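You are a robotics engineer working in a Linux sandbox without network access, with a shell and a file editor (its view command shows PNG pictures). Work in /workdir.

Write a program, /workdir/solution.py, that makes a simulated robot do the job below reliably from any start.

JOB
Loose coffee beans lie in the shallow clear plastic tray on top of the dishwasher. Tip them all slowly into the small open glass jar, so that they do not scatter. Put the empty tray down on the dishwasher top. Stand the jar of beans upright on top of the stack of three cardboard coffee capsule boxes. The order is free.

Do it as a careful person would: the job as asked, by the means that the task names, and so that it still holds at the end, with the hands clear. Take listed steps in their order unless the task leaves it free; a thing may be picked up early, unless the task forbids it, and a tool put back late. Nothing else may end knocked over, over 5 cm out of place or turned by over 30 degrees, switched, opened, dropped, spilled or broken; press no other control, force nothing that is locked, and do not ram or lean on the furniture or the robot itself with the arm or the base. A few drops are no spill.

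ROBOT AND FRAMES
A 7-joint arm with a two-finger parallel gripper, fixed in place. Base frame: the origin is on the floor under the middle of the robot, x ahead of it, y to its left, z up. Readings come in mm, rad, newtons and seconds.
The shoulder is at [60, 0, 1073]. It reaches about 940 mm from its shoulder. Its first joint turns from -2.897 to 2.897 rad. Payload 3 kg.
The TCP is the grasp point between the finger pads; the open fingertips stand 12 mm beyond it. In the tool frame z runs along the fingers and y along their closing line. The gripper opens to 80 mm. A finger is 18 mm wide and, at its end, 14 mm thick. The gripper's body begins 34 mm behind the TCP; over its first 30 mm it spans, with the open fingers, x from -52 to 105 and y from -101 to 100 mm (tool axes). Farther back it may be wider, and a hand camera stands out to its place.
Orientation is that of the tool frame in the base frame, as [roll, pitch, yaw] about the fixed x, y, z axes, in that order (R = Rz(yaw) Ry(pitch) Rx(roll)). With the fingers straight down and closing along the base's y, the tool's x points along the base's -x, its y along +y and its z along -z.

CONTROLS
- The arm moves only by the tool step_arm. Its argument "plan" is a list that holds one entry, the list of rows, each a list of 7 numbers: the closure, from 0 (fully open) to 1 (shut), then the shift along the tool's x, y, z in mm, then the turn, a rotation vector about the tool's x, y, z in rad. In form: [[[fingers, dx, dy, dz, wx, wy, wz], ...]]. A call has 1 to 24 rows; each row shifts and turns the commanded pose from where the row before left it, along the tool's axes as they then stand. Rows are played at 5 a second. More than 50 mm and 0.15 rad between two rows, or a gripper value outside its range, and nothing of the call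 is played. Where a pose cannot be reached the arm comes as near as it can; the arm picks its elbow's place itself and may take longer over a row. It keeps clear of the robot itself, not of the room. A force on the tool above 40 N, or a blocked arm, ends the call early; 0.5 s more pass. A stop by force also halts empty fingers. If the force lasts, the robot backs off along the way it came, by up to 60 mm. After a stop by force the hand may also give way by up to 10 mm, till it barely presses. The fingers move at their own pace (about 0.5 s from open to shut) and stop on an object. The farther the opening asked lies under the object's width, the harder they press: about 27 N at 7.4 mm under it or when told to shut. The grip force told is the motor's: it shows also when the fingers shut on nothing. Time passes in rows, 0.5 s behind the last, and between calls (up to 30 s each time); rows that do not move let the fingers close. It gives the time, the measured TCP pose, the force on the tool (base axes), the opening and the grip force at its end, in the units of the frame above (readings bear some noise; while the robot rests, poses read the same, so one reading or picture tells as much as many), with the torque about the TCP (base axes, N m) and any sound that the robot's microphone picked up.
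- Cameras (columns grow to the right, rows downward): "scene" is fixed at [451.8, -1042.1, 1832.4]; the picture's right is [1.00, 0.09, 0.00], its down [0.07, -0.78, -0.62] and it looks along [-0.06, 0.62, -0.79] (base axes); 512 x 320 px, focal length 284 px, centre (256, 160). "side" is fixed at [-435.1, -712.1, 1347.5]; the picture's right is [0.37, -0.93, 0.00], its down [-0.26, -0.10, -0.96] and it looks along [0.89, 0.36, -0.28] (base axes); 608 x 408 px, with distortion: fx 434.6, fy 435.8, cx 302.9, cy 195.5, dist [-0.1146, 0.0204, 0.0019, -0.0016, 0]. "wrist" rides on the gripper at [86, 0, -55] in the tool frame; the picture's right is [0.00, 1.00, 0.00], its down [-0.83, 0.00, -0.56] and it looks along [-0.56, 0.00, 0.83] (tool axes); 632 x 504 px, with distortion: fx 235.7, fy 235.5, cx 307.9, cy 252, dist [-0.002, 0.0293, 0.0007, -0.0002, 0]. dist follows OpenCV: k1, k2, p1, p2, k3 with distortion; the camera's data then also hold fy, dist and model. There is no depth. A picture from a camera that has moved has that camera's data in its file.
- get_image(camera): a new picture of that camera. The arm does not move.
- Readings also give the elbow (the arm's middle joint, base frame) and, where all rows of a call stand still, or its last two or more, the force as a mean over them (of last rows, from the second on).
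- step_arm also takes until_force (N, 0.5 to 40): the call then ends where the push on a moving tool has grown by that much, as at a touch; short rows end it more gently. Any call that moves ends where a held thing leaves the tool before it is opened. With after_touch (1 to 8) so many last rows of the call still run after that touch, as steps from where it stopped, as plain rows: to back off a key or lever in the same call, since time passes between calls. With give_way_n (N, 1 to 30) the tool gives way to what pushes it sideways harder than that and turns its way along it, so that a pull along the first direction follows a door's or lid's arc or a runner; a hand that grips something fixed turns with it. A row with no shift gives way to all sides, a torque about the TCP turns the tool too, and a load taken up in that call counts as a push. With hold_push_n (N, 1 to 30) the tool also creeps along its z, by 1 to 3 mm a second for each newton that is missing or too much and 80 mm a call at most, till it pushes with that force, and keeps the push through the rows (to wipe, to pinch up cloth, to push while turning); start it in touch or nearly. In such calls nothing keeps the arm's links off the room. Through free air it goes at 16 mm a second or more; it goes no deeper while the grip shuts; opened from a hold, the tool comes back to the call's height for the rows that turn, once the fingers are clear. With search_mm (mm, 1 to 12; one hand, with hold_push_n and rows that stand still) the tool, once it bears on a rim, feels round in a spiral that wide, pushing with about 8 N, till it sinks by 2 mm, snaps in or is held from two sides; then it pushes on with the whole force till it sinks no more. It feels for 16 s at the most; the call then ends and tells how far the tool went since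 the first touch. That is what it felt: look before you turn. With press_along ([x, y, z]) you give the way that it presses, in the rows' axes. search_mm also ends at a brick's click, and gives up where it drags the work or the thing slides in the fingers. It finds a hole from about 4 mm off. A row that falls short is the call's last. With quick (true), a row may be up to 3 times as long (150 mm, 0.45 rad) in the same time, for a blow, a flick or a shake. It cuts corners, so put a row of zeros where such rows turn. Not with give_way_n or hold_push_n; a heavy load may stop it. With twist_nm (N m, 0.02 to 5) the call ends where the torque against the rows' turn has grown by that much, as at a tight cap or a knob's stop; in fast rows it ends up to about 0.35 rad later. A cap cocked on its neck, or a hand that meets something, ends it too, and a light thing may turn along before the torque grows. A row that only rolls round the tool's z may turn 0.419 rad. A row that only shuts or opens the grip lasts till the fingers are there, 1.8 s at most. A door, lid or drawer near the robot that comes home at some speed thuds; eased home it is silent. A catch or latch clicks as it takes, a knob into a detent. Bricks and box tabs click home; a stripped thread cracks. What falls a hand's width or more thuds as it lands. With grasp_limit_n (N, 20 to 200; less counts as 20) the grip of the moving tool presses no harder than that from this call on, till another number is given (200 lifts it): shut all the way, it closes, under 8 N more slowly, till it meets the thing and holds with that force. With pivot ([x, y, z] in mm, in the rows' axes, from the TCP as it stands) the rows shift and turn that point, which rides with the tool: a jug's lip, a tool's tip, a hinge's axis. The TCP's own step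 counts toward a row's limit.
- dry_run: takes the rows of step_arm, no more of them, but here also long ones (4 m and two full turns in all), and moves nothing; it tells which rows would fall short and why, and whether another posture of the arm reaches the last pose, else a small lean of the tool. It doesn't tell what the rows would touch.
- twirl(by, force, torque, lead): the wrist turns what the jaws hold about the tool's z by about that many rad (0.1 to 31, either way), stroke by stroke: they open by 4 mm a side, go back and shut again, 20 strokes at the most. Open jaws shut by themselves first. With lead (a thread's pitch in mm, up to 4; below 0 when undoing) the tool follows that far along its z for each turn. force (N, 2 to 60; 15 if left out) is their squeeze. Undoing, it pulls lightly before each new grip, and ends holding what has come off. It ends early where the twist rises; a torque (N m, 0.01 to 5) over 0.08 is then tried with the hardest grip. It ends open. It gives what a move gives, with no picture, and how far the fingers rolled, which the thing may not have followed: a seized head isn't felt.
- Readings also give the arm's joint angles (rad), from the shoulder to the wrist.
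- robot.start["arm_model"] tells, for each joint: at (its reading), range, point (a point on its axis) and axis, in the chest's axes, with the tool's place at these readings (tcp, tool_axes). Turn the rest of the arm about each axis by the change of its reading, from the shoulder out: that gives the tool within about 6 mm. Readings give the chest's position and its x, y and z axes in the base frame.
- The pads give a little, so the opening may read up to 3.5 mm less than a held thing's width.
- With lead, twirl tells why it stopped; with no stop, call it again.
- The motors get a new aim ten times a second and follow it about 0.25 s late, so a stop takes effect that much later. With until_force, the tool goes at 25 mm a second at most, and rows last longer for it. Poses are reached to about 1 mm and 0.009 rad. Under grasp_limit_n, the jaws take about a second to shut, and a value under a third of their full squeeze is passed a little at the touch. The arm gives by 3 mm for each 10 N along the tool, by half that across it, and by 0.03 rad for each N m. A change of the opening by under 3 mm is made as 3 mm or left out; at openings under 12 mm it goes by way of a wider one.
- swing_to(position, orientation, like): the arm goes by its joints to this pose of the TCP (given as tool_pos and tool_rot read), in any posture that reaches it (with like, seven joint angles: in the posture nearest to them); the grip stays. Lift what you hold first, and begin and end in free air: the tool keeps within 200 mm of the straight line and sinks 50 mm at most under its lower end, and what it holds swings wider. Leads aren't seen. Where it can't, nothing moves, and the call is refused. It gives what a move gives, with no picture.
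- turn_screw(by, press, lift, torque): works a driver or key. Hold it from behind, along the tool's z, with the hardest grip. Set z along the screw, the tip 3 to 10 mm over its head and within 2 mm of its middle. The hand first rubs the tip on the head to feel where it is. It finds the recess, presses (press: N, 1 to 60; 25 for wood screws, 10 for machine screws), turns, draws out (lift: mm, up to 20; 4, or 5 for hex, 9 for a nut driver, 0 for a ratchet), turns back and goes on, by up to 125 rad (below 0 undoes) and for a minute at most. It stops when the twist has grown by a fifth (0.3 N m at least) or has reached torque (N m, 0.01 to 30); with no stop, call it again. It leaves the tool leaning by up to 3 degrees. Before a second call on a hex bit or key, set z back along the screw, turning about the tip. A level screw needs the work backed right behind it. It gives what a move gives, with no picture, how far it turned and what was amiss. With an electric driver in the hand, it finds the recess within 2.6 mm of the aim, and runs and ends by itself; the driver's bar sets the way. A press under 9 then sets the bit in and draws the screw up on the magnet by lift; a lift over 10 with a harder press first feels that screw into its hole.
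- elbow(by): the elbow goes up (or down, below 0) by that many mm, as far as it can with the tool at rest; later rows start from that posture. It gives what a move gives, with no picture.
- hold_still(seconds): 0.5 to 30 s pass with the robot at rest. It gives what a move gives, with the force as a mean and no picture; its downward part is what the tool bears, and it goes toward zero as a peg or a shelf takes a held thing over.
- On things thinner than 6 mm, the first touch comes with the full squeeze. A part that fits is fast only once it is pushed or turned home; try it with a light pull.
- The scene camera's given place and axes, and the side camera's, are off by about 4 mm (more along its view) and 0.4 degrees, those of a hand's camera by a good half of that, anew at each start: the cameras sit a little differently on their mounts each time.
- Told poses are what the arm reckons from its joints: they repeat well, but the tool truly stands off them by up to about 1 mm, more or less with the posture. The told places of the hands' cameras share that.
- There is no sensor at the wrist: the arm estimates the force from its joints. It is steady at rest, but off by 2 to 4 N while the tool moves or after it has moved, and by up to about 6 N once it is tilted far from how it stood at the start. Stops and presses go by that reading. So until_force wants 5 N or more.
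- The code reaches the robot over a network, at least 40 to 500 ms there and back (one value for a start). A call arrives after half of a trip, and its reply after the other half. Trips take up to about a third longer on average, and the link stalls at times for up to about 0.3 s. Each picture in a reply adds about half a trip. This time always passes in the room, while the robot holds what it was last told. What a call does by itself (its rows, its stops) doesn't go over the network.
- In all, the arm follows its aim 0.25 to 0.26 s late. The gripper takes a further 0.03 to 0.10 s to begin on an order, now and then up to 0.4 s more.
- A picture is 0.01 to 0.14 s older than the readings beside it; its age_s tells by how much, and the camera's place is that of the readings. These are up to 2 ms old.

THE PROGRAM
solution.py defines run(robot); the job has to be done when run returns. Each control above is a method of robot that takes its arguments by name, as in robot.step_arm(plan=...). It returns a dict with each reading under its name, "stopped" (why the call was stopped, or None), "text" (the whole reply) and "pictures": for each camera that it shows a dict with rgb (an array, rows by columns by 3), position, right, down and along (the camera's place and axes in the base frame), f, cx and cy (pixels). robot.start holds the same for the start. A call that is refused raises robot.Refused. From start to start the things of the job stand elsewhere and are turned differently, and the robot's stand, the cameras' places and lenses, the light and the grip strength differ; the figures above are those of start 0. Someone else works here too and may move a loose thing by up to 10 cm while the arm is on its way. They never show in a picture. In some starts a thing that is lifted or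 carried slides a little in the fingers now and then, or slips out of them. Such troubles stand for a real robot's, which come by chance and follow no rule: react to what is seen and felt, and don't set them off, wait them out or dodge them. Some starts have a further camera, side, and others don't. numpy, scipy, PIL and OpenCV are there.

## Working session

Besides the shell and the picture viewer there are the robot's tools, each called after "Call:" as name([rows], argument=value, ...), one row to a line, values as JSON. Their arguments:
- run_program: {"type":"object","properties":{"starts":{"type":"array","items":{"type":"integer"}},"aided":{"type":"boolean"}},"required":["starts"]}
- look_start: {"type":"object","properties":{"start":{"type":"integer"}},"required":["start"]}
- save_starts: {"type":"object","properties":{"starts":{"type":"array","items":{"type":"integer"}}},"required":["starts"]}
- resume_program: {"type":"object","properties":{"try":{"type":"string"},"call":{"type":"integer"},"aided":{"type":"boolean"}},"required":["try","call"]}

Start 0 reads:
time_s: 0.0
tool_pos: [24.7, -375.5, 1353.7]
tool_rot: [3.141, 0.0, 3.141]
contact_force: [0.0, 0.0, 0.0]
torque: [0.0, 0.0, 0.0]
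finger_gap: 80.2
grip_force: 0.1
joint angles: [-1.508, -0.463, -0.105, 1.799, -0.047, 1.803, -1.613]
elbow: [47.0, 66.9, 1392.0]
chest position: [-0.0, 0.1, 1073.2]
chest axes: [[1.0, -0.0002, 0.0], [0.0002, 1.0, 0.0], [0.0, 0.0, 1.0]]
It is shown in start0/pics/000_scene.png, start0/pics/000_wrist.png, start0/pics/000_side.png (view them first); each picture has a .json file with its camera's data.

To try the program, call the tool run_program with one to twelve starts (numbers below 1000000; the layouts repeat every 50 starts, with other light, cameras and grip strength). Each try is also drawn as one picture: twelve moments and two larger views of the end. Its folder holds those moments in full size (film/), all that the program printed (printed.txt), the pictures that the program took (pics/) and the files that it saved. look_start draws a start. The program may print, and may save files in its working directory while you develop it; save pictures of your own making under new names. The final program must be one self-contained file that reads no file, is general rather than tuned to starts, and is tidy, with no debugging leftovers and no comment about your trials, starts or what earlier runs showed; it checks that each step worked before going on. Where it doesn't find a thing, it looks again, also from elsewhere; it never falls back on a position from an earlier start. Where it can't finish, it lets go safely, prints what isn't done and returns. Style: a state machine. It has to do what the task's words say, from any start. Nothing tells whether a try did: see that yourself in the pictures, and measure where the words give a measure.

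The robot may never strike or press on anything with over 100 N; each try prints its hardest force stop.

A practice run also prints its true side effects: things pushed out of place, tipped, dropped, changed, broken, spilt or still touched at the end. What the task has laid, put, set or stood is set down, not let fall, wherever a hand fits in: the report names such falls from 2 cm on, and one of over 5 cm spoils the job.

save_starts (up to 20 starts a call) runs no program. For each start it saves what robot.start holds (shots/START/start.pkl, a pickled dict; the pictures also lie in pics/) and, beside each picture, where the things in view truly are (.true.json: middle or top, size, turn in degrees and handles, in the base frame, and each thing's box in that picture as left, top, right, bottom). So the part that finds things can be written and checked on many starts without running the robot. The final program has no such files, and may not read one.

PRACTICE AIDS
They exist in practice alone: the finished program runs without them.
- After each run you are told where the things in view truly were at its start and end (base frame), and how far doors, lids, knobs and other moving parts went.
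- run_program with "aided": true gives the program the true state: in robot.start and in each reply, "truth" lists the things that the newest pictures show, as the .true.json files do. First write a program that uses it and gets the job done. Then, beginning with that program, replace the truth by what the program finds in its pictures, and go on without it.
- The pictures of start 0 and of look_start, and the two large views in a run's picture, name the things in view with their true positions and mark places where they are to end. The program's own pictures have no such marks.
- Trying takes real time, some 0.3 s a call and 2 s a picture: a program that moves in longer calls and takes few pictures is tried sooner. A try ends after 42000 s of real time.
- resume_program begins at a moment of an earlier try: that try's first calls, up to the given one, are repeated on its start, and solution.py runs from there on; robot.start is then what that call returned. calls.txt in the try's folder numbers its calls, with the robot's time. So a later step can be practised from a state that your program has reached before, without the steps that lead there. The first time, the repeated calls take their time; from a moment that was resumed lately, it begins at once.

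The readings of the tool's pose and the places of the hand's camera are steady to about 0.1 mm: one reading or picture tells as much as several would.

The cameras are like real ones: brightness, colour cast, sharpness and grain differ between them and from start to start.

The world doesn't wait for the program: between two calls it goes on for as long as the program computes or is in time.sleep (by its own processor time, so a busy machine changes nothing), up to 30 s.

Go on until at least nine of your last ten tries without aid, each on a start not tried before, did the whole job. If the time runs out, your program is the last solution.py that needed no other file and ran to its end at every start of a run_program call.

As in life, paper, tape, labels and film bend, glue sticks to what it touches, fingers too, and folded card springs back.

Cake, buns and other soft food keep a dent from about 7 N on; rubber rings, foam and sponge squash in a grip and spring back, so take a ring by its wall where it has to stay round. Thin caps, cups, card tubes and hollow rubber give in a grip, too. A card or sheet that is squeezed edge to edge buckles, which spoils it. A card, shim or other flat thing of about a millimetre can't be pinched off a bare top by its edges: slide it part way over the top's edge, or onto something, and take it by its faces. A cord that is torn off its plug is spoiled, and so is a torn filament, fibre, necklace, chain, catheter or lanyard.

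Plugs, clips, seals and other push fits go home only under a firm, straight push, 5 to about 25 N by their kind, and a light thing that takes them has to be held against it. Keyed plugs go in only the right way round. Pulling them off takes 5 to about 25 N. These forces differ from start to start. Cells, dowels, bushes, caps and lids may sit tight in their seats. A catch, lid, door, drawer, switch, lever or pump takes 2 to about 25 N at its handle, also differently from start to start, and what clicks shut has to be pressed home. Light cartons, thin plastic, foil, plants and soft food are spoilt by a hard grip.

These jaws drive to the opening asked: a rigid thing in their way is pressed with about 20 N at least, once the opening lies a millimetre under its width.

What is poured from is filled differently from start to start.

```bash
cd /workdir; ls -laR . | head -50; cat start0/pics/*.json; nproc; free -g; python3 -c "import sys, numpy, scipy, cv2, PIL; print(sys.version, numpy.__version__, scipy.__version__, cv2.__version__, PIL.__version__)"
```

```text
.:
total 16
drwxr-xr-x  4 agent agent 4096 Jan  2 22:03 .
drwxr-xr-x 22 root  root  4096 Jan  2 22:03 ..
drwxr-xr-x  2 agent agent 4096 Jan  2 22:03 pics
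drwxr-xr-x  3 agent agent 4096 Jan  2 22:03 start0

./pics:
total 8
drwxr-xr-x 2 agent agent 4096 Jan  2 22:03 .
drwxr-xr-x 4 agent agent 4096 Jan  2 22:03 ..

./start0:
total 12
drwxr-xr-x 3 agent agent 4096 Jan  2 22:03 .
drwxr-xr-x 4 agent agent 4096 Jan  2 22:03 ..
drwxr-xr-x 2 agent agent 4096 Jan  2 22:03 pics

./start0/pics:
total 992
drwxr-xr-x 2 agent agent   4096 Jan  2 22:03 .
drwxr-xr-x 3 agent agent   4096 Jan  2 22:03 ..
-rw-r--r-- 1 agent agent    197 Jan  1  1970 000_scene.json
-rw-r--r-- 1 agent agent 278620 Jan  1  1970 000_scene.png
-rw-r--r-- 1 agent agent    276 Jan  1  1970 000_side.json
-rw-r--r-- 1 agent agent 365066 Jan  1  1970 000_side.png
-rw-r--r-- 1 agent agent    274 Jan  1  1970 000_wrist.json
-rw-r--r-- 1 agent agent 340765 Jan  1  1970 000_wrist.png
{"position": [451.8, -1042.1, 1832.4], "right": [0.9959, 0.0904, 0.0], "down": [0.0711, -0.7833, -0.6176], "along": [-0.0558, 0.6151, -0.7865], "f": 284.2, "cx": 256.0, "cy": 160.0, "age_s": 0.098}{"position": [-435.1, -712.1, 1347.5], "right": [0.3712, -0.9285, 0.0], "down": [-0.2627, -0.105, -0.9591], "along": [0.8906, 0.3561, -0.2829], "f": 434.6, "cx": 302.9, "cy": 195.5, "fy": 435.8, "dist": [-0.1146, 0.0204, 0.0019, -0.0016, 0], "model": "radial", "age_s": 0.103}{"position": [-61.5, -375.0, 1408.6], "right": [0.0013, 1.0, -0.0018], "down": [0.8267, -0.0001, 0.5627], "along": [0.5627, -0.0022, -0.8267], "f": 235.7, "cx": 307.9, "cy": 252.0, "fy": 235.5, "dist": [-0.002, 0.0293, 0.0007, -0.0002, 0], "model": "radial", "age_s": 0.105}2
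               total        used        free      shared  buff/cache   available
Mem:               3           0           3           0           0           3
Swap:              0           0           0
3.13.15 (main, Aug  5 2026, 12:25:43) [GCC 15.3.0] 2.3.5 1.16.1 4.12.0 12.3.0
```

View /workdir/start0/pics/000_scene.png

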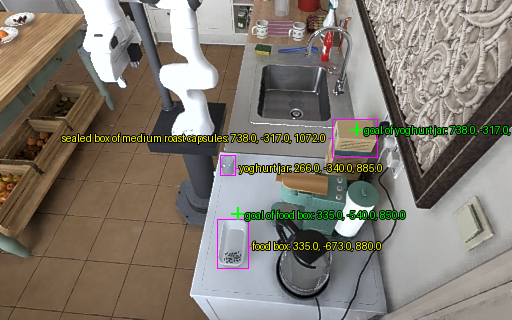

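View /workdir/start0/pics/000_wrist.png

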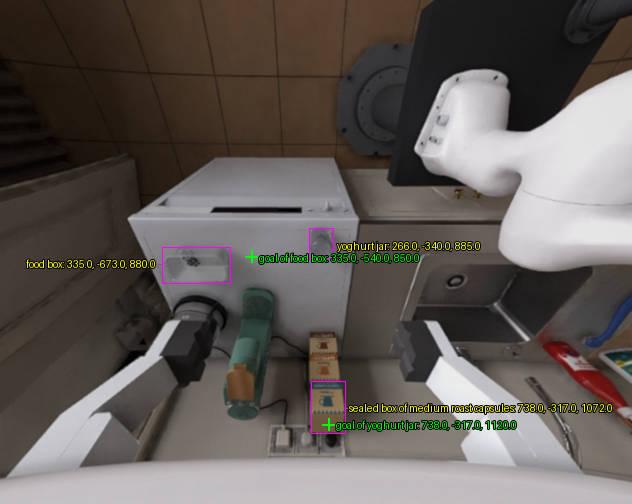

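View /workdir/start0/pics/000_side.png

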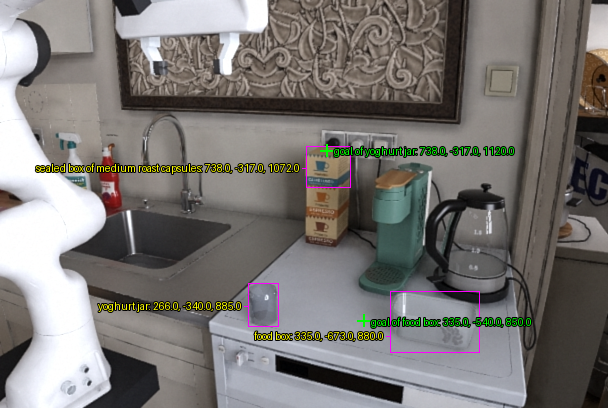

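Call:
save_starts(starts=[0,1,2,3,4,5,6,7,8,9,10,11,12,13,14,15,16,17,18,19])

```text
shots/0: start.pkl, pics/000_scene.true.json, pics/000_wrist.true.json, pics/000_side.true.json
shots/1: start.pkl, pics/000_scene.true.json, pics/000_wrist.true.json, pics/000_side.true.json
shots/2: start.pkl, pics/000_scene.true.json, pics/000_wrist.true.json, pics/000_side.true.json
shots/3: start.pkl, pics/000_scene.true.json, pics/000_wrist.true.json, pics/000_side.true.json
shots/4: start.pkl, pics/000_scene.true.json, pics/000_wrist.true.json, pics/000_side.true.json
shots/5: start.pkl, pics/000_scene.true.json, pics/000_wrist.true.json, pics/000_side.true.json
shots/6: start.pkl, pics/000_scene.true.json, pics/000_wrist.true.json, pics/000_side.true.json
shots/7: start.pkl, pics/000_scene.true.json, pics/000_wrist.true.json, pics/000_side.true.json
shots/8: start.pkl, pics/000_scene.true.json, pics/000_wrist.true.json, pics/000_side.true.json
shots/9: start.pkl, pics/000_scene.true.json, pics/000_wrist.true.json, pics/000_side.true.json
shots/10: start.pkl, pics/000_scene.true.json, pics/000_wrist.true.json, pics/000_side.true.json
shots/11: start.pkl, pics/000_scene.true.json, pics/000_wrist.true.json, pics/000_side.true.json
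shots/12: start.pkl, pics/000_scene.true.json, pics/000_wrist.true.json, pics/000_side.true.json
shots/13: start.pkl, pics/000_scene.true.json, pics/000_wrist.true.json, pics/000_side.true.json
shots/14: start.pkl, pics/000_scene.true.json, pics/000_wrist.true.json, pics/000_side.true.json
shots/15: start.pkl, pics/000_scene.true.json, pics/000_wrist.true.json, pics/000_side.true.json
shots/16: start.pkl, pics/000_scene.true.json, pics/000_wrist.true.json, pics/000_side.true.json
shots/17: start.pkl, pics/000_scene.true.json, pics/000_wrist.true.json, pics/000_side.true.json
shots/18: start.pkl, pics/000_scene.true.json, pics/000_wrist.true.json, pics/000_side.true.json
shots/19: start.pkl, pics/000_scene.true.json, pics/000_wrist.true.json, pics/000_side.true.json
```

```bash
cd /workdir; ls shots/0 shots/0/pics; cat shots/0/pics/*.true.json; python3 -c "
import pickle
s=pickle.load(open('shots/0/start.pkl','rb'))
for k,v in s.items():
    if k=='pictures':
        for c,p in v.items():
            print(c,{a:(b if a!='rgb' else b.shape) for a,b in p.items()})
    else: print(k,v)
"
```

```text
shots/0:
pics
start.pkl

shots/0/pics:
000_scene.json
000_scene.png
000_scene.true.json
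000_side.json
000_side.png
000_side.true.json
000_wrist.json
000_wrist.png
000_wrist.true.json
{"time_s": 0.0, "things": [{"name": "food box", "centre": [335.0, -673.0, 880.0], "size": [162.0, 90.0, 61.0], "yaw": 91.0, "tilt": 0, "foot_top_z": [850.0, 911.0], "box": [217, 219, 248, 268]}, {"name": "yoghurt jar", "centre": [266.0, -340.0, 885.0], "size": [60.0, 60.0, 70.0], "yaw": -112.0, "tilt": 0, "foot_top_z": [850.0, 920.0], "box": [220, 155, 235, 175]}, {"name": "dishwasher top", "top": [335.0, -540.0, 850.0], "size": [520.0, 200.0], "yaw": -90.0}, {"name": "sealed box of medium roast capsules", "centre": [738.0, -317.0, 1072.0], "size": [94.0, 125.0, 89.0], "yaw": -90.0, "tilt": 0, "foot_top_z": [1028.0, 1117.0], "box": [332, 119, 377, 157]}]}{"time_s": 0.0, "things": [{"name": "food box", "centre": [335.0, -673.0, 880.0], "size": [162.0, 90.0, 61.0], "yaw": 91.0, "tilt": 0, "foot_top_z": [850.0, 911.0], "box": [390, 291, 479, 352]}, {"name": "yoghurt jar", "centre": [266.0, -340.0, 885.0], "size": [60.0, 60.0, 70.0], "yaw": -112.0, "tilt": 0, "foot_top_z": [850.0, 920.0], "box": [248, 283, 278, 326]}, {"name": "dishwasher top", "top": [335.0, -540.0, 850.0], "size": [520.0, 200.0], "yaw": -90.0}, {"name": "sealed box of medium roast capsules", "centre": [738.0, -317.0, 1072.0], "size": [94.0, 125.0, 89.0], "yaw": -90.0, "tilt": 0, "foot_top_z": [1028.0, 1117.0], "box": [306, 146, 350, 187]}]}{"time_s": 0.0, "things": [{"name": "food box", "centre": [335.0, -673.0, 880.0], "size": [162.0, 90.0, 61.0], "yaw": 91.0, "tilt": 0, "foot_top_z": [850.0, 911.0], "box": [162, 247, 230, 283]}, {"name": "yoghurt jar", "centre": [266.0, -340.0, 885.0], "size": [60.0, 60.0, 70.0], "yaw": -112.0, "tilt": 0, "foot_top_z": [850.0, 920.0], "box": [309, 228, 333, 259]}, {"name": "dishwasher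 top", "top": [335.0, -540.0, 850.0], "size": [520.0, 200.0], "yaw": -90.0}, {"name": "sealed box of medium roast capsules", "centre": [738.0, -317.0, 1072.0], "size": [94.0, 125.0, 89.0], "yaw": -90.0, "tilt": 0, "foot_top_z": [1028.0, 1117.0], "box": [311, 381, 345, 433]}]}stopped None
text time_s: 0.0
tool_pos: [24.7, -375.5, 1353.7]
tool_rot: [3.141, 0.0, 3.141]
contact_force: [0.0, 0.0, 0.0]
torque: [0.0, 0.0, 0.0]
finger_gap: 80.2
grip_force: 0.1
joint angles: [-1.508, -0.463, -0.105, 1.799, -0.047, 1.803, -1.613]
elbow: [47.0, 66.9, 1392.0]
chest position: [-0.0, 0.1, 1073.2]
chest axes: [[1.0, -0.0002, 0.0], [0.0002, 1.0, 0.0], [0.0, 0.0, 1.0]]
time_s 0.0
tool_pos [24.7, -375.5, 1353.7]
tool_rot [3.141, 0.0, 3.141]
contact_force [0.0, 0.0, 0.0]
torque [0.0, 0.0, 0.0]
finger_gap 80.2
grip_force 0.1
joint angles [-1.508, -0.463, -0.105, 1.799, -0.047, 1.803, -1.613]
elbow [47.0, 66.9, 1392.0]
chest position [-0.0, 0.1, 1073.2]
chest axes [[1.0, -0.0002, 0.0], [0.0002, 1.0, 0.0], [0.0, 0.0, 1.0]]
scene {'position': array([  451.8, -1042.1,  1832.4]), 'right': array([0.9959, 0.0904, 0.    ]), 'down': array([ 0.0711, -0.7833, -0.6176]), 'along': array([-0.0558,  0.6151, -0.7865]), 'f': 284.2, 'cx': 256.0, 'cy': 160.0, 'age_s': 0.098, 'rgb': (320, 512, 3)}
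wrist {'position': array([ -61.5, -375. , 1408.6]), 'right': array([ 0.0013,  1.    , -0.0018]), 'down': array([ 8.267e-01, -1.000e-04,  5.627e-01]), 'along': array([ 0.5627, -0.0022, -0.8267]), 'f': 235.7, 'cx': 307.9, 'cy': 252.0, 'fy': 235.5, 'dist': array([-0.002 ,  0.0293,  0.0007, -0.0002,  0.    ]), 'model': 'radial', 'age_s': 0.105, 'rgb': (504, 632, 3)}
side {'position': array([-435.1, -712.1, 1347.5]), 'right': array([ 0.3712, -0.9285,  0.    ]), 'down': array([-0.2627, -0.105 , -0.9591]), 'along': array([ 0.8906,  0.3561, -0.2829]), 'f': 434.6, 'cx': 302.9, 'cy': 195.5, 'fy': 435.8, 'dist': array([-0.1146,  0.0204,  0.0019, -0.0016,  0.    ]), 'model': 'radial', 'age_s': 0.103, 'rgb': (408, 608, 3)}
arm_model {'at': [-1.50762, -0.46251, -0.10472, 1.79961, -0.04782, 1.8024, -1.61216], 'range': [[-2.86234, 2.86234], [-1.72788, 1.72788], [-2.86234, 2.86234], [0.10472, 3.03687], [-2.86234, 2.86234], [-0.57596, 3.12414], [-3.64774, 2.07694]], 'point': [[60.0, 0.0, 0.0], [60.0, 0.0, 0.0], [51.1, 140.7, 282.8], [47.1, 66.9, 319.4], [28.4, -287.5, 487.7], [28.4, -287.5, 487.7], [24.8, -375.4, 380.6]], 'axis': [[0.0, 0.0, 1.0], [0.998, 0.0631, 0.0], [-0.0282, 0.4454, 0.8949], [0.9984, -0.0306, 0.0466], [-0.0405, -0.9725, 0.2293], [0.9991, -0.0416, 0.0001], [0.0001, 0.0003, -1.0]], 'slides': [False, False, False, False, False, False, False], 'tcp': [24.8, -375.3, 280.6], 'tool_axes': [[-1.0, 0.0002, -0.0001], [0.0002, 1.0, 0.0003], [0.0001, 0.0003, -1.0]]}
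```

Call:
save_starts(starts=[20,21,22,23,24,25,26,27,28,29,30,31,32,33,34,35,36,37,38,39])

```text
shots/20: start.pkl, pics/000_scene.true.json, pics/000_wrist.true.json, pics/000_side.true.json
shots/21: start.pkl, pics/000_scene.true.json, pics/000_wrist.true.json, pics/000_side.true.json
shots/22: start.pkl, pics/000_scene.true.json, pics/000_wrist.true.json, pics/000_side.true.json
shots/23: start.pkl, pics/000_scene.true.json, pics/000_wrist.true.json, pics/000_side.true.json
shots/24: start.pkl, pics/000_scene.true.json, pics/000_wrist.true.json, pics/000_side.true.json
shots/25: start.pkl, pics/000_scene.true.json, pics/000_wrist.true.json, pics/000_side.true.json
shots/26: start.pkl, pics/000_scene.true.json, pics/000_wrist.true.json, pics/000_side.true.json
shots/27: start.pkl, pics/000_scene.true.json, pics/000_wrist.true.json, pics/000_side.true.json
shots/28: start.pkl, pics/000_scene.true.json, pics/000_wrist.true.json, pics/000_side.true.json
shots/29: start.pkl, pics/000_scene.true.json, pics/000_wrist.true.json, pics/000_side.true.json
shots/30: start.pkl, pics/000_scene.true.json, pics/000_wrist.true.json, pics/000_side.true.json
shots/31: start.pkl, pics/000_scene.true.json, pics/000_wrist.true.json, pics/000_side.true.json
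shots/32: start.pkl, pics/000_scene.true.json, pics/000_wrist.true.json, pics/000_side.true.json
shots/33: start.pkl, pics/000_scene.true.json, pics/000_wrist.true.json, pics/000_side.true.json
shots/34: start.pkl, pics/000_scene.true.json, pics/000_wrist.true.json, pics/000_side.true.json
shots/35: start.pkl, pics/000_scene.true.json, pics/000_wrist.true.json, pics/000_side.true.json
shots/36: start.pkl, pics/000_scene.true.json, pics/000_wrist.true.json, pics/000_side.true.json
shots/37: start.pkl, pics/000_scene.true.json, pics/000_wrist.true.json, pics/000_side.true.json
shots/38: start.pkl, pics/000_scene.true.json, pics/000_wrist.true.json, pics/000_side.true.json
shots/39: start.pkl, pics/000_scene.true.json, pics/000_wrist.true.json, pics/000_side.true.json
```

Call:
save_starts(starts=[40,41,42,43,44,45,46,47,48,49,50,51,52,53,100,101,102,103,150,151])

```text
shots/40: start.pkl, pics/000_scene.true.json, pics/000_wrist.true.json, pics/000_side.true.json
shots/41: start.pkl, pics/000_scene.true.json, pics/000_wrist.true.json, pics/000_side.true.json
shots/42: start.pkl, pics/000_scene.true.json, pics/000_wrist.true.json, pics/000_side.true.json
shots/43: start.pkl, pics/000_scene.true.json, pics/000_wrist.true.json, pics/000_side.true.json
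shots/44: start.pkl, pics/000_scene.true.json, pics/000_wrist.true.json, pics/000_side.true.json
shots/45: start.pkl, pics/000_scene.true.json, pics/000_wrist.true.json, pics/000_side.true.json
shots/46: start.pkl, pics/000_scene.true.json, pics/000_wrist.true.json, pics/000_side.true.json
shots/47: start.pkl, pics/000_scene.true.json, pics/000_wrist.true.json, pics/000_side.true.json
shots/48: start.pkl, pics/000_scene.true.json, pics/000_wrist.true.json, pics/000_side.true.json
shots/49: start.pkl, pics/000_scene.true.json, pics/000_wrist.true.json, pics/000_side.true.json
shots/50: start.pkl, pics/000_scene.true.json, pics/000_wrist.true.json, pics/000_side.true.json
shots/51: start.pkl, pics/000_scene.true.json, pics/000_wrist.true.json, pics/000_side.true.json
shots/52: start.pkl, pics/000_scene.true.json, pics/000_wrist.true.json, pics/000_side.true.json
shots/53: start.pkl, pics/000_scene.true.json, pics/000_wrist.true.json, pics/000_side.true.json
shots/100: start.pkl, pics/000_scene.true.json, pics/000_wrist.true.json, pics/000_side.true.json
shots/101: start.pkl, pics/000_scene.true.json, pics/000_wrist.true.json, pics/000_side.true.json
shots/102: start.pkl, pics/000_scene.true.json, pics/000_wrist.true.json, pics/000_side.true.json
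shots/103: start.pkl, pics/000_scene.true.json, pics/000_wrist.true.json, pics/000_side.true.json
shots/150: start.pkl, pics/000_scene.true.json, pics/000_wrist.true.json, pics/000_side.true.json
shots/151: start.pkl, pics/000_scene.true.json, pics/000_wrist.true.json, pics/000_side.true.json
```

```bash
cd /workdir; cat > summ.py <<'E'
import pickle, json, glob, os, numpy as np
for s in sorted(int(x) for x in os.listdir('shots')):
    st=pickle.load(open(f'shots/{s}/start.pkl','rb'))
    T={}
    for f in glob.glob(f'shots/{s}/pics/*.true.json'):
        for t in json.load(open(f))['things']: T[t['name']]=t
    o=f"{s:3d} "
    for n,t in T.items():
        c=t.get('centre',t.get('top'))
        o+=f"{n[:4]} {[int(v) for v in c]} {[int(v) for v in t['size']]} {int(t['yaw'])} | "
    print(o, list(st['pictures']), st['tool_pos'], st['chest position'])
E
python3 summ.py
```

```text
  0 food [335, -673, 880] [162, 90, 61] 91 | yogh [266, -340, 885] [60, 60, 70] -112 | dish [335, -540, 850] [520, 200] -90 | seal [738, -317, 1072] [94, 125, 89] -90 |  ['scene', 'wrist', 'side'] [24.7, -375.5, 1353.7] [-0.0, 0.1, 1073.2]
  1 food [322, -738, 880] [162, 90, 61] 63 | yogh [412, -331, 885] [60, 60, 70] -60 | dish [335, -590, 850] [520, 200] -90 | seal [738, -367, 1072] [94, 125, 89] -90 |  ['scene', 'wrist', 'side'] [94.0, -436.1, 1321.0] [-0.0, 0.1, 1072.9]Traceback (most recent call last):
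  File "/workdir/summ.py", line 10, in <module>
    o+=f"{n[:4]} {[int(v) for v in c]} {[int(v) for v in t['size']]} {int(t['yaw'])} | "
                                                         ~^^^^^^^^
KeyError: 'size'
```

```bash
cd /workdir; cat shots/2/pics/*.true.json | head -c 3000; echo; cat > summ.py <<'E'
import pickle, json, glob, os, numpy as np
for s in sorted(int(x) for x in os.listdir('shots')):
    st=pickle.load(open(f'shots/{s}/start.pkl','rb'))
    T={}
    for f in glob.glob(f'shots/{s}/pics/*.true.json'):
        for t in json.load(open(f))['things']: 
            if 'size' in t: T[t['name']]=t
    o=f"{s:3d} "
    for n,t in sorted(T.items()):
        c=t.get('centre',t.get('top'))
        o+=f"{n[:4]} {[int(v) for v in c]} {[int(v) for v in t['size']] if s<3 else ''} {int(t['yaw'])} | "
    print(o, len(st['pictures']), [int(v) for v in st['tool_pos']], st['chest position'][2])
E
python3 summ.py
```

```text
{"time_s": 0.0, "things": [{"name": "food box", "centre": [298.0, -683.0, 880.0], "size": [162.0, 90.0, 61.0], "yaw": -153.0, "tilt": 0, "foot_top_z": [850.0, 911.0], "box": [280, 253, 319, 318]}, {"name": "yoghurt jar", "centre": [440.0, -346.0, 885.0], "size": [60.0, 60.0, 70.0], "yaw": -120.0, "tilt": 0, "foot_top_z": [850.0, 920.0], "box": [232, 191, 250, 216]}, {"name": "dishwasher top", "top": [335.0, -540.0, 850.0], "size": [520.0, 200.0], "yaw": -90.0}, {"name": "sealed box of medium roast capsules", "centre": [738.0, -317.0, 1072.0], "size": [94.0, 125.0, 89.0], "yaw": -90.0, "tilt": 0, "foot_top_z": [1028.0, 1117.0], "box": [266, 106, 305, 144]}, {"name": "tap spout", "centre": [702.0, 225.0, 1122.0], "handles": [[590.0, 225.0, 1086.0]], "moves": "turns", "axis": [0.0, 0.0, 1.0], "pivot": [780.0, 225.0, 942.0], "now": 0.0, "shut_open":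 [0.0, 60.0], "box": [164, 66, 205, 117]}]}{"time_s": 0.0, "things": [{"name": "food box", "centre": [298.0, -683.0, 880.0], "size": [162.0, 90.0, 61.0], "yaw": -153.0, "tilt": 0, "foot_top_z": [850.0, 911.0], "box": [407, 261, 479, 324]}, {"name": "yoghurt jar", "centre": [440.0, -346.0, 885.0], "size": [60.0, 60.0, 70.0], "yaw": -120.0, "tilt": 0, "foot_top_z": [850.0, 920.0], "box": [282, 241, 306, 275]}, {"name": "dishwasher top", "top": [335.0, -540.0, 850.0], "size": [520.0, 200.0], "yaw": -90.0}, {"name": "sealed box of medium roast capsules", "centre": [738.0, -317.0, 1072.0], "size": [94.0, 125.0, 89.0], "yaw": -90.0, "tilt": 0, "foot_top_z": [1028.0, 1117.0], "box": [270, 137, 303, 176]}, {"name": "tap spout", "centre": [702.0, 225.0, 1122.0], "handles": [[590.0, 225.0, 1086.0]], "moves": "turns", "axis": [0.0, 0.0, 1.0], "pivot": [780.0, 225.0, 942.0], "now": 0.0, "shut_open": [0.0, 60.0], "box": [88, 114, 134, 193]}]}{"time_s": 0.0, "things": [{"name": "food box", "centre": [298.0, -683.0, 880.0], "size": [162.0, 90.0, 61.0], "yaw": -153.0, "tilt": 0, "foot_top_z": [850.0, 911.0], "box": [-114, 27, -84, 73]}, {"name": "yoghurt jar", "centre": [440.0, -346.0, 885.0], "size": [60.0, 60.0, 70.0], "yaw": -120.0, "tilt": 0, "foot_top_z": [850.0, 920.0], "box": [101, 117, 157, 158]}, {"name": "dishwasher top", "top": [335.0, -540.0, 850.0], "size": [520.0, 200.0], "yaw": -90.0}, {"name": "sealed box of medium roast capsules", "centre": [738.0, -317.0, 1072.0], "size": [94.0, 125.0, 89.0], "yaw": -90.0, "tilt": 0, "foot_top_z": [1028.0, 1117.0], "box": [93, 277, 192, 355]}, {"name": "tap spout", "centre": [702.0, 225.0, 1122.0], "handles": [[590.0, 225.0, 1086.0]], "moves": "turns", "axis": [0.0, 0.0, 1.0], "pivot": [780.0, 225.0, 942.0], "now": 0.0, "shut_open": [0.0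, 60.0], "box": [389, 243, 482, 357]}]}
  0 dish [335, -540, 850] [520, 200] -90 | food [335, -673, 880] [162, 90, 61] 91 | seal [738, -317, 1072] [94, 125, 89] -90 | yogh [266, -340, 885] [60, 60, 70] -112 |  3 [24, -375, 1353] 1073.2
  1 dish [335, -590, 850] [520, 200] -90 | food [322, -738, 880] [162, 90, 61] 63 | seal [738, -367, 1072] [94, 125, 89] -90 | yogh [412, -331, 885] [60, 60, 70] -60 |  3 [94, -436, 1321] 1072.9
  2 dish [335, -540, 850] [520, 200] -90 | food [298, -683, 880] [162, 90, 61] -153 | seal [738, -317, 1072] [94, 125, 89] -90 | yogh [440, -346, 885] [60, 60, 70] -120 |  3 [445, 0, 1346] 1072.9
  3 dish [385, -590, 850]  -90 | food [334, -673, 880]  -164 | seal [788, -367, 1072]  -90 | yogh [426, -409, 885]  -6 |  3 [390, -288, 1354] 1073.0
  4 dish [385, -540, 850]  -90 | food [358, -694, 880]  -124 | seal [788, -317, 1072]  -90 | yogh [343, -419, 885]  -109 |  3 [233, -294, 1386] 1073.0
  5 coff [845, -299, 1121]  -90 | dish [845, -374, 1121]  -90 | dish [335, -540, 850]  -90 | food [281, -736, 880]  -135 | seal [738, -317, 1072]  -90 | seal [738, -319, 983]  -89 | yogh [427, -305, 885]  -154 |  3 [541, -93, 1304] 1073.0
  6 coff [795, -299, 1121]  -90 | dish [285, -540, 850]  -90 | food [271, -671, 880]  -125 | seal [688, -317, 1072]  -90 | yogh [195, -532, 885]  -97 |  3 [484, -128, 1352] 1073.1
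  7 coff [795, -249, 1121]  -90 | dish [795, -324, 1121]  -90 | dish [285, -490, 850]  -90 | food [218, -592, 880]  115 | seal [688, -267, 1072]  -90 | yogh [319, -225, 885]  -131 |  3 [496, -145, 1381] 1072.7
  8 dish [285, -540, 850]  -90 | food [237, -745, 880]  -108 | seal [688, -317, 1072]  -90 | yogh [312, -395, 885]  -59 |  3 [389, -179, 1296] 1073.1
  9 dish [335, -540, 850]  -90 | food [292, -573, 880]  -66 | seal [738, -317, 1072]  -90 | yogh [328, -424, 885]  -114 |  3 [339, -253, 1307] 1072.9
 10 dish [335, -490, 850]  -90 | food [299, -674, 880]  -135 | seal [738, -267, 1072]  -90 | yogh [283, -520, 885]  -119 |  3 [61, -432, 1384] 1073.0
 11 dish [385, -540, 850]  -90 | food [315, -693, 880]  87 | seal [788, -317, 1072]  -90 | yogh [364, -458, 885]  -141 |  3 [141, -349, 1382] 1073.2
 12 dish [385, -490, 850]  -90 | food [338, -605, 880]  -168 | seal [788, -267, 1072]  -90 | yogh [431, -344, 885]  -10 |  3 [344, -145, 1308] 1073.1
 13 dish [285, -490, 850]  -90 | food [217, -491, 880]  111 | seal [688, -267, 1072]  -90 | yogh [211, -262, 885]  -27 |  3 [206, -373, 1346] 1073.0
 14 dish [335, -490, 850]  -90 | food [270, -630, 880]  80 | seal [738, -267, 1072]  -90 | yogh [260, -471, 885]  -1 |  3 [399, -276, 1377] 1073.2
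 15 dish [335, -540, 850]  -90 | food [309, -775, 880]  -133 | seal [738, -317, 1072]  -90 | yogh [244, -500, 885]  -33 |  3 [151, -461, 1340] 1073.0
 16 dish [285, -540, 850]  -90 | food [232, -779, 880]  43 | seal [688, -317, 1072]  -90 | yogh [315, -345, 885]  177 |  3 [269, -436, 1310] 1072.9
 17 dish [335, -490, 850]  -90 | food [333, -679, 880]  -94 | seal [738, -267, 1072]  -90 | yogh [360, -441, 885]  0 |  3 [15, -410, 1396] 1072.8
 18 dish [335, -540, 850]  -90 | food [295, -604, 880]  -41 | seal [738, -317, 1072]  -90 | yogh [341, -440, 885]  -128 |  3 [390, -73, 1368] 1073.0
 19 dish [285, -540, 850]  -90 | food [251, -595, 880]  -76 | seal [688, -317, 1072]  -90 | yogh [352, -363, 885]  12 |  3 [115, -471, 1378] 1073.0
 20 dish [285, -540, 850]  -90 | food [288, -619, 880]  -90 | seal [688, -317, 1072]  -90 | yogh [374, -348, 885]  73 |  3 [0, -444, 1391] 1073.2
 21 dish [335, -540, 850]  -90 | food [350, -500, 880]  -174 | seal [738, -317, 1072]  -90 | yogh [399, -291, 885]  -177 |  3 [401, -272, 1372] 1073.0
 22 dish [385, -540, 850]  -90 | food [334, -641, 880]  -175 | seal [788, -317, 1072]  -90 | yogh [478, -352, 885]  -46 |  3 [332, -397, 1365] 1073.1
 23 dish [285, -540, 850]  -90 | food [253, -619, 880]  -107 | seal [688, -317, 1072]  -90 | yogh [220, -341, 885]  -87 |  3 [337, -354, 1315] 1073.0
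 24 dish [385, -540, 850]  -90 | food [339, -775, 880]  -105 | seal [788, -317, 1072]  -90 | yogh [353, -310, 885]  -44 |  3 [-2, -458, 1349] 1073.0
 25 dish [285, -540, 850]  -90 | food [277, -775, 880]  -102 | seal [688, -317, 1072]  -90 | yogh [309, -495, 885]  -12 |  3 [63, -432, 1396] 1072.9
 26 dish [335, -590, 850]  -90 | food [291, -746, 880]  29 | seal [738, -367, 1072]  -90 | yogh [445, -436, 885]  -62 |  3 [390, -35, 1317] 1073.0
 27 dish [335, -590, 850]  -90 | food [303, -636, 880]  114 | seal [738, -367, 1072]  -90 | yogh [433, -369, 885]  28 |  3 [394, -338, 1369] 1073.1
 28 dish [335, -540, 850]  -90 | food [299, -599, 880]  -62 | seal [738, -317, 1072]  -90 | yogh [304, -440, 885]  65 |  3 [40, -535, 1297] 1073.0
 29 dish [335, -540, 850]  -90 | food [286, -561, 880]  67 | seal [738, -317, 1072]  -90 | yogh [310, -376, 885]  -144 |  3 [13, -487, 1341] 1073.0
 30 dish [335, -490, 850]  -90 | food [287, -648, 880]  18 | seal [738, -267, 1072]  -90 | yogh [250, -344, 885]  138 |  3 [186, -387, 1400] 1072.9
 31 dish [285, -490, 850]  -90 | food [242, -508, 880]  0 | seal [688, -267, 1072]  -90 | yogh [191, -396, 885]  3 |  3 [180, -404, 1366] 1073.2
 32 dish [540, 335, 850]  0 | food [746, 323, 880]  -161 | seal [317, 738, 1072]  0 | yogh [344, 384, 885]  123 |  3 [470, 95, 1322] 1073.0
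 33 dish [335, -540, 850]  -90 | food [289, -719, 880]  -52 | seal [738, -317, 1072]  -90 | yogh [318, -370, 885]  10 |  3 [365, -197, 1302] 1072.9
 34 dish [285, -540, 850]  -90 | food [257, -580, 880]  63 | seal [688, -317, 1072]  -90 | yogh [374, -279, 885]  -69 |  3 [104, -379, 1324] 1072.7
 35 dish [335, -590, 850]  -90 | food [298, -672, 880]  -23 | seal [738, -367, 1072]  -90 | yogh [415, -457, 885]  99 |  3 [302, -272, 1397] 1073.0
 36 dish [335, -540, 850]  -90 | food [305, -737, 880]  106 | seal [738, -317, 1072]  -90 | yogh [276, -279, 885]  161 |  3 [216, -383, 1324] 1072.9
 37 dish [335, -540, 850]  -90 | food [343, -625, 880]  76 | seal [738, -317, 1072]  -90 | yogh [338, -371, 885]  14 |  3 [38, -442, 1390] 1073.1
 38 dish [385, -540, 850]  -90 | food [330, -641, 880]  152 | seal [788, -317, 1072]  -90 | yogh [419, -306, 885]  27 |  3 [360, -265, 1348] 1073.0
 39 coff [795, -299, 1121]  -90 | dish [285, -540, 850]  -90 | food [220, -561, 880]  -98 | seal [688, -317, 1072]  -90 | yogh [269, -339, 885]  132 |  3 [417, -246, 1370] 1072.9
 40 dish [385, -490, 850]  -90 | food [331, -520, 880]  110 | seal [788, -267, 1072]  -90 | yogh [444, -324, 885]  106 |  3 [87, -477, 1377] 1073.0
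 41 dish [385, -540, 850]  -90 | food [340, -658, 880]  -162 | seal [788, -317, 1072]  -90 | yogh [326, -529, 885]  -158 |  3 [490, -119, 1325] 1073.0
 42 dish [385, -490, 850]  -90 | food [331, -583, 880]  173 | seal [788, -267, 1072]  -90 | yogh [323, -457, 885]  -29 |  3 [370, -230, 1351] 1073.2
 43 dish [385, -540, 850]  -90 | food [334, -742, 880]  70 | seal [788, -317, 1072]  -90 | yogh [471, -325, 885]  -43 |  3 [204, -355, 1401] 1073.0
 44 dish [335, -490, 850]  -90 | food [286, -674, 880]  169 | seal [738, -267, 1072]  -90 | yogh [267, -306, 885]  -134 |  3 [356, -295, 1342] 1072.9
 45 dish [490, 335, 850]  0 | food [664, 290, 880]  -49 | seal [267, 738, 1072]  0 | yogh [403, 357, 885]  29 |  3 [321, 363, 1396] 1072.9
 46 dish [335, -490, 850]  -90 | food [273, -545, 880]  -121 | seal [738, -267, 1072]  -90 | yogh [287, -362, 885]  91 |  3 [190, -363, 1396] 1073.1
 47 dish [385, -540, 850]  -90 | food [374, -755, 880]  -59 | seal [788, -317, 1072]  -90 | yogh [407, -560, 885]  81 |  3 [335, -184, 1337] 1073.0
 48 dish [385, -540, 850]  -90 | food [325, -594, 880]  -77 | seal [788, -317, 1072]  -90 | yogh [403, -441, 885]  7 |  3 [351, -403, 1312] 1073.0
 49 dish [385, -540, 850]  -90 | food [320, -697, 880]  95 | seal [788, -317, 1072]  -90 | yogh [374, -429, 885]  -48 |  3 [263, -287, 1305] 1072.9
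 50 dish [335, -540, 850]  -90 | food [335, -673, 880]  91 | seal [738, -317, 1072]  -90 | yogh [266, -340, 885]  -112 |  3 [2, -410, 1399] 1073.0
 51 dish [335, -590, 850]  -90 | food [322, -738, 880]  63 | seal [738, -367, 1072]  -90 | yogh [412, -331, 885]  -60 |  3 [227, -392, 1338] 1072.9
 52 dish [335, -540, 850]  -90 | food [298, -683, 880]  -153 | seal [738, -317, 1072]  -90 | yogh [440, -346, 885]  -120 |  3 [116, -357, 1380] 1073.1
 53 dish [385, -590, 850]  -90 | food [334, -673, 880]  -164 | seal [788, -367, 1072]  -90 | yogh [426, -409, 885]  -6 |  3 [245, -408, 1346] 1072.9
100 dish [335, -540, 850]  -90 | food [335, -673, 880]  91 | seal [738, -317, 1072]  -90 | yogh [266, -340, 885]  -112 |  3 [468, -127, 1377] 1072.9
101 dish [335, -590, 850]  -90 | food [322, -738, 880]  63 | seal [738, -367, 1072]  -90 | yogh [412, -331, 885]  -60 |  3 [120, -479, 1371] 1072.9
102 dish [335, -540, 850]  -90 | food [298, -683, 880]  -153 | seal [738, -317, 1072]  -90 | yogh [440, -346, 885]  -120 |  3 [198, -455, 1326] 1072.9
103 dish [385, -590, 850]  -90 | food [334, -673, 880]  -164 | seal [788, -367, 1072]  -90 | yogh [426, -409, 885]  -6 |  3 [348, -338, 1321] 1073.1
150 dish [335, -540, 850]  -90 | food [335, -673, 880]  91 | seal [738, -317, 1072]  -90 | yogh [266, -340, 885]  -112 |  3 [95, -458, 1326] 1072.9
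151 dish [335, -590, 850]  -90 | food [322, -738, 880]  63 | seal [738, -367, 1072]  -90 | yogh [412, -331, 885]  -60 |  3 [411, -261, 1349] 1073.1
```

```bash
cd /workdir; mkdir -p v; cat > mont.py <<'E'
import sys, cv2, numpy as np
def mont(files, cols, out, scale=1.0, size=None, labels=None):
    ims=[]
    for i,f in enumerate(files):
        im=cv2.imread(f) if isinstance(f,str) else f.copy()
        if size: im=cv2.resize(im,size,interpolation=cv2.INTER_AREA if size[0]<im.shape[1] else cv2.INTER_CUBIC)
        elif scale!=1: im=cv2.resize(im,None,fx=scale,fy=scale,interpolation=cv2.INTER_AREA if scale<1 else cv2.INTER_CUBIC)
        lab=labels[i] if labels else (f[-28:] if isinstance(f,str) else '')
        cv2.putText(im,str(lab),(3,14),0,0.45,(0,255,255),1)
        ims.append(im)
    h=max(i.shape[0] for i in ims); w=max(i.shape[1] for i in ims)
    rows=(len(ims)+cols-1)//cols
    M=np.zeros((rows*h,cols*w,3),np.uint8)
    for i,im in enumerate(ims):
        M[i//cols*h:i//cols*h+im.shape[0], i%cols*w:i%cols*w+im.shape[1]]=im
    cv2.imwrite(out,M)
if __name__=='__main__':
    mont(sys.argv[4:],int(sys.argv[2]),sys.argv[1],float(sys.argv[3]))
E
python3 mont.py v/a.png 3 1 shots/{1,2,3,6,13,21,32,45,50}/pics/000_scene.png; python3 mont.py v/b.png 3 0.85 shots/{1,2,3,6,13,21,32,45,50}/pics/000_side.png; python3 -c "
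import pickle
for s in list(range(0,12))+[32,45,50,100]:
    st=pickle.load(open(f'shots/{s}/start.pkl','rb'))
    print(s, st['tool_rot'], st['joint angles'])
    for c,p in st['pictures'].items(): print('   ',c,p['position'],p['along'],p['f'],p['cx'],p['cy'],p['rgb'].shape,p.get('dist'))
"
```

```text
0 [3.141, 0.0, 3.141] [-1.508, -0.463, -0.105, 1.799, -0.047, 1.803, -1.613]
    scene [  451.8 -1042.1  1832.4] [-0.0558  0.6151 -0.7865] 284.2 256.0 160.0 (320, 512, 3) None
    wrist [ -61.5 -375.  1408.6] [ 0.5627 -0.0022 -0.8267] 235.7 307.9 252.0 (504, 632, 3) [-0.002   0.0293  0.0007 -0.0002  0.    ]
    side [-435.1 -712.1 1347.5] [ 0.8906  0.3561 -0.2829] 434.6 302.9 195.5 (408, 608, 3) [-0.1146  0.0204  0.0019 -0.0016  0.    ]
1 [3.142, -0.002, 3.14] [-1.415, -0.323, -0.061, 1.77, -0.021, 1.695, -1.473]
    scene [  440.6 -1225.8  2146.2] [ 0.0156  0.5683 -0.8227] 383.1 256.0 160.0 (320, 512, 3) None
    wrist [   7.9 -435.5 1376. ] [ 5.612e-01 -6.000e-04 -8.276e-01] 235.7 307.9 252.0 (504, 632, 3) [-0.002   0.0293  0.0007 -0.0002  0.    ]
    side [  189.7 -1301.3  1442.7] [ 0.2507  0.8652 -0.4343] 357.3 302.9 195.5 (408, 608, 3) [-0.1146  0.0204  0.0019 -0.0016  0.    ]
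2 [-3.141, -0.001, -3.14] [0.03, -0.443, -0.021, 1.808, -0.009, 1.78, 0.009]
    scene [-166.9 -913.6 1602.2] [ 0.6471  0.5361 -0.5421] 304.7 256.0 160.0 (320, 512, 3) None
    wrist [3.5940e+02 4.0000e-01 1.4012e+03] [ 5.613e-01 -1.000e-04 -8.276e-01] 235.7 307.9 252.0 (504, 632, 3) [-0.002   0.0293  0.0007 -0.0002  0.    ]
    side [-436.3 -374.5 1403.1] [ 0.931   0.0096 -0.365 ] 390.0 302.9 195.5 (408, 608, 3) [-0.1146  0.0204  0.0019 -0.0016  0.    ]
3 [-3.14, 0.0, 3.14] [-0.309, -0.297, -0.316, 1.634, -0.094, 1.789, -0.632]
    scene [ 714.8   93.5 1734.1] [-0.2554 -0.6415 -0.7233] 439.1 256.0 160.0 (320, 512, 3) None
    wrist [ 304.  -288.3 1409.4] [ 5.616e-01 -4.000e-04 -8.274e-01] 235.7 307.9 252.0 (504, 632, 3) [-0.002   0.0293  0.0007 -0.0002  0.    ]
    side [-222.4 -921.  1429.3] [ 0.7755  0.5066 -0.3768] 397.5 302.9 195.5 (408, 608, 3) [-0.1146  0.0204  0.0019 -0.0016  0.    ]
4 [-3.141, -0.002, -3.142] [-0.838, -0.513, -0.122, 1.742, -0.065, 1.911, -0.965]
    scene [ 636.4  107.4 1792.1] [-0.1787 -0.6154 -0.7677] 409.1 256.0 160.0 (320, 512, 3) None
    wrist [ 146.9 -294.3 1441.7] [ 5.612e-01  5.000e-04 -8.277e-01] 235.7 307.9 252.0 (504, 632, 3) [-0.002   0.0293  0.0007 -0.0002  0.    ]
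    side [   96.4 -1169.5  1475.1] [ 0.3522  0.8143 -0.4614] 354.2 302.9 195.5 (408, 608, 3) [-0.1146  0.0204  0.0019 -0.0016  0.    ]
5 [3.14, 0.003, 3.135] [-0.145, -0.178, -0.042, 1.67, -0.005, 1.646, -0.18]
    scene [  156.4 -1186.7  1550.7] [ 0.2576  0.802  -0.539 ] 277.8 256.0 160.0 (320, 512, 3) None
    wrist [ 454.8  -93.  1358.8] [ 0.5656 -0.0024 -0.8247] 235.7 307.9 252.0 (504, 632, 3) [-0.002   0.0293  0.0007 -0.0002  0.    ]
    side [ 559.7  392.3 1369.8] [-0.1159 -0.9523 -0.2824] 422.7 302.9 195.5 (408, 608, 3) [-0.1146  0.0204  0.0019 -0.0016  0.    ]
6 [-3.142, 0.003, 3.14] [-0.223, -0.267, -0.056, 1.628, -0.014, 1.777, -0.278]
    scene [-170.9 -431.9 1816.3] [ 0.6587  0.0221 -0.7521] 292.7 256.0 160.0 (320, 512, 3) None
    wrist [ 398.5 -128.1 1407.7] [ 0.5634 -0.0017 -0.8262] 235.7 307.9 252.0 (504, 632, 3) [-0.002   0.0293  0.0007 -0.0002  0.    ]
    side [-1129.7  -956.3  1449. ] [ 0.9335  0.2901 -0.2105] 510.2 302.9 195.5 (408, 608, 3) [-0.1146  0.0204  0.0019 -0.0016  0.    ]
7 [3.141, 0.0, 3.142] [-0.274, -0.168, -0.04, 1.445, -0.007, 1.864, -0.316]
    scene [  91.7 -872.6 1834.2] [ 0.2629  0.562  -0.7842] 276.0 256.0 160.0 (320, 512, 3) None
    wrist [ 410.6 -145.4 1436.4] [ 5.625e-01 -8.000e-04 -8.267e-01] 235.7 307.9 252.0 (504, 632, 3) [-0.002   0.0293  0.0007 -0.0002  0.    ]
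    side [-825.6 -536.3 1360.9] [ 0.9617  0.1527 -0.2276] 510.2 302.9 195.5 (408, 608, 3) [-0.1146  0.0204  0.0019 -0.0016  0.    ]
8 [-3.138, 0.003, -3.135] [-0.365, -0.536, -0.091, 2.016, -0.049, 1.655, -0.454]
    scene [-210.3 -851.2 1641.7] [ 0.6397  0.4819 -0.5988] 283.6 256.0 160.0 (320, 512, 3) None
    wrist [ 302.9 -179.2 1350.7] [ 5.645e-01  3.000e-04 -8.255e-01] 235.7 307.9 252.0 (504, 632, 3) [-0.002   0.0293  0.0007 -0.0002  0.    ]
    side [   80.8 -1292.1  1264.2] [ 0.3009  0.9205 -0.2491] 387.5 302.9 195.5 (408, 608, 3) [-0.1146  0.0204  0.0019 -0.0016  0.    ]
9 [-3.141, 0.0, 3.142] [-0.469, -0.524, -0.182, 1.967, -0.091, 1.691, -0.639]
    scene [ -273.9 -1252.4  1737. ] [ 0.5302  0.6757 -0.5121] 409.3 256.0 160.0 (320, 512, 3) None
    wrist [ 253.3 -253.  1362.9] [ 0.5619  0.0017 -0.8272] 235.7 307.9 252.0 (504, 632, 3) [-0.002   0.0293  0.0007 -0.0002  0.    ]
    side [-388.  -558.9 1362.6] [ 0.9309  0.1397 -0.3375] 383.4 302.9 195.5 (408, 608, 3) [-0.1146  0.0204  0.0019 -0.0016  0.    ]
10 [3.141, 0.0, 3.141] [-1.492, -0.251, -0.058, 1.522, -0.014, 1.871, -1.553]
    scene [ 650.1  143.8 1795.1] [-0.2353 -0.6307 -0.7395] 375.1 256.0 160.0 (320, 512, 3) None
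    wrist [ -24.1 -431.9 1439.7] [ 0.5625 -0.002  -0.8267] 235.7 307.9 252.0 (504, 632, 3) [-0.002   0.0293  0.0007 -0.0002  0.    ]
    side [-252.9 -978.6 1281.9] [ 0.7426  0.639  -0.2004] 396.0 302.9 195.5 (408, 608, 3) [-0.1146  0.0204  0.0019 -0.0016  0.    ]
11 [-3.141, 0.0, 3.142] [-1.166, -0.473, -0.11, 1.724, -0.052, 1.887, -1.281]
    scene [  308.9 -1128.3  1709.2] [ 0.1216  0.7219 -0.6813] 278.3 256.0 160.0 (320, 512, 3) None
    wrist [  55.5 -348.5 1437.3] [ 5.637e-01 -6.000e-04 -8.260e-01] 235.7 307.9 252.0 (504, 632, 3) [-0.002   0.0293  0.0007 -0.0002  0.    ]
    side [  -89.9 -1135.1  1261.5] [ 0.5788  0.7861 -0.2168] 394.0 302.9 195.5 (408, 608, 3) [-0.1146  0.0204  0.0019 -0.0016  0.    ]
32 [-3.141, 0.002, -3.141] [0.141, -0.368, 0.066, 1.806, 0.023, 1.702, 0.206]
    scene [1084.5  -10.4 1596.6] [-0.7199  0.4005 -0.5669] 281.4 256.0 160.0 (320, 512, 3) None
    wrist [ 384.1   96.5 1377.8] [ 5.639e-01 -3.000e-04 -8.258e-01] 235.7 307.9 252.0 (504, 632, 3) [-0.002   0.0293  0.0007 -0.0002  0.    ]
    side [1289.8 -913.6 1551.3] [-0.518   0.812  -0.2691] 510.2 302.9 195.5 (408, 608, 3) [-0.1146  0.0204  0.0019 -0.0016  0.    ]
45 [-3.142, 0.0, 3.141] [0.901, -0.18, 0.038, 1.412, 0.007, 1.909, 0.941]
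    scene [ 793.9  -44.9 1752.5] [-0.4956  0.5112 -0.7022] 281.3 256.0 160.0 (320, 512, 3) None
    wrist [ 235.6  363.8 1451.9] [ 5.623e-01 -4.000e-04 -8.269e-01] 235.7 307.9 252.0 (504, 632, 3) [-0.002   0.0293  0.0007 -0.0002  0.    ]
    side [1458.2  -86.5 1509.7] [-0.8484  0.3945 -0.3529] 498.9 302.9 195.5 (408, 608, 3) [-0.1146  0.0204  0.0019 -0.0016  0.    ]
50 [-3.142, 0.0, 3.138] [-1.592, -0.279, -0.087, 1.503, -0.026, 1.916, -1.682]
    scene [  255.1 -1047.1  1845. ] [ 0.068   0.633  -0.7712] 279.5 256.0 160.0 (320, 512, 3) None
    wrist [ -83.5 -409.5 1455. ] [ 0.5619 -0.0012 -0.8272] 235.7 307.9 252.0 (504, 632, 3) [-0.002   0.0293  0.0007 -0.0002  0.    ]
    side [ -201.4 -1160.   1283.6] [ 0.5777  0.7896 -0.2067] 400.6 302.9 195.5 (408, 608, 3) [-0.1146  0.0204  0.0019 -0.0016  0.    ]
100 [3.141, 0.0, 3.141] [-0.218, -0.276, -0.065, 1.567, -0.019, 1.85, -0.286]
    scene [  298.6 -1118.6  1781. ] [ 0.1131  0.6831 -0.7215] 288.6 256.0 160.0 (320, 512, 3) None
    wrist [ 382.1 -127.3 1432.8] [ 0.5612  0.0012 -0.8277] 235.7 307.9 252.0 (504, 632, 3) [-0.002   0.0293  0.0007 -0.0002  0.    ]
    side [-781.6 -474.6 1495.8] [ 0.9456  0.0532 -0.3211] 510.2 302.9 195.5 (408, 608, 3) [-0.1146  0.0204  0.0019 -0.0016  0.    ]
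```

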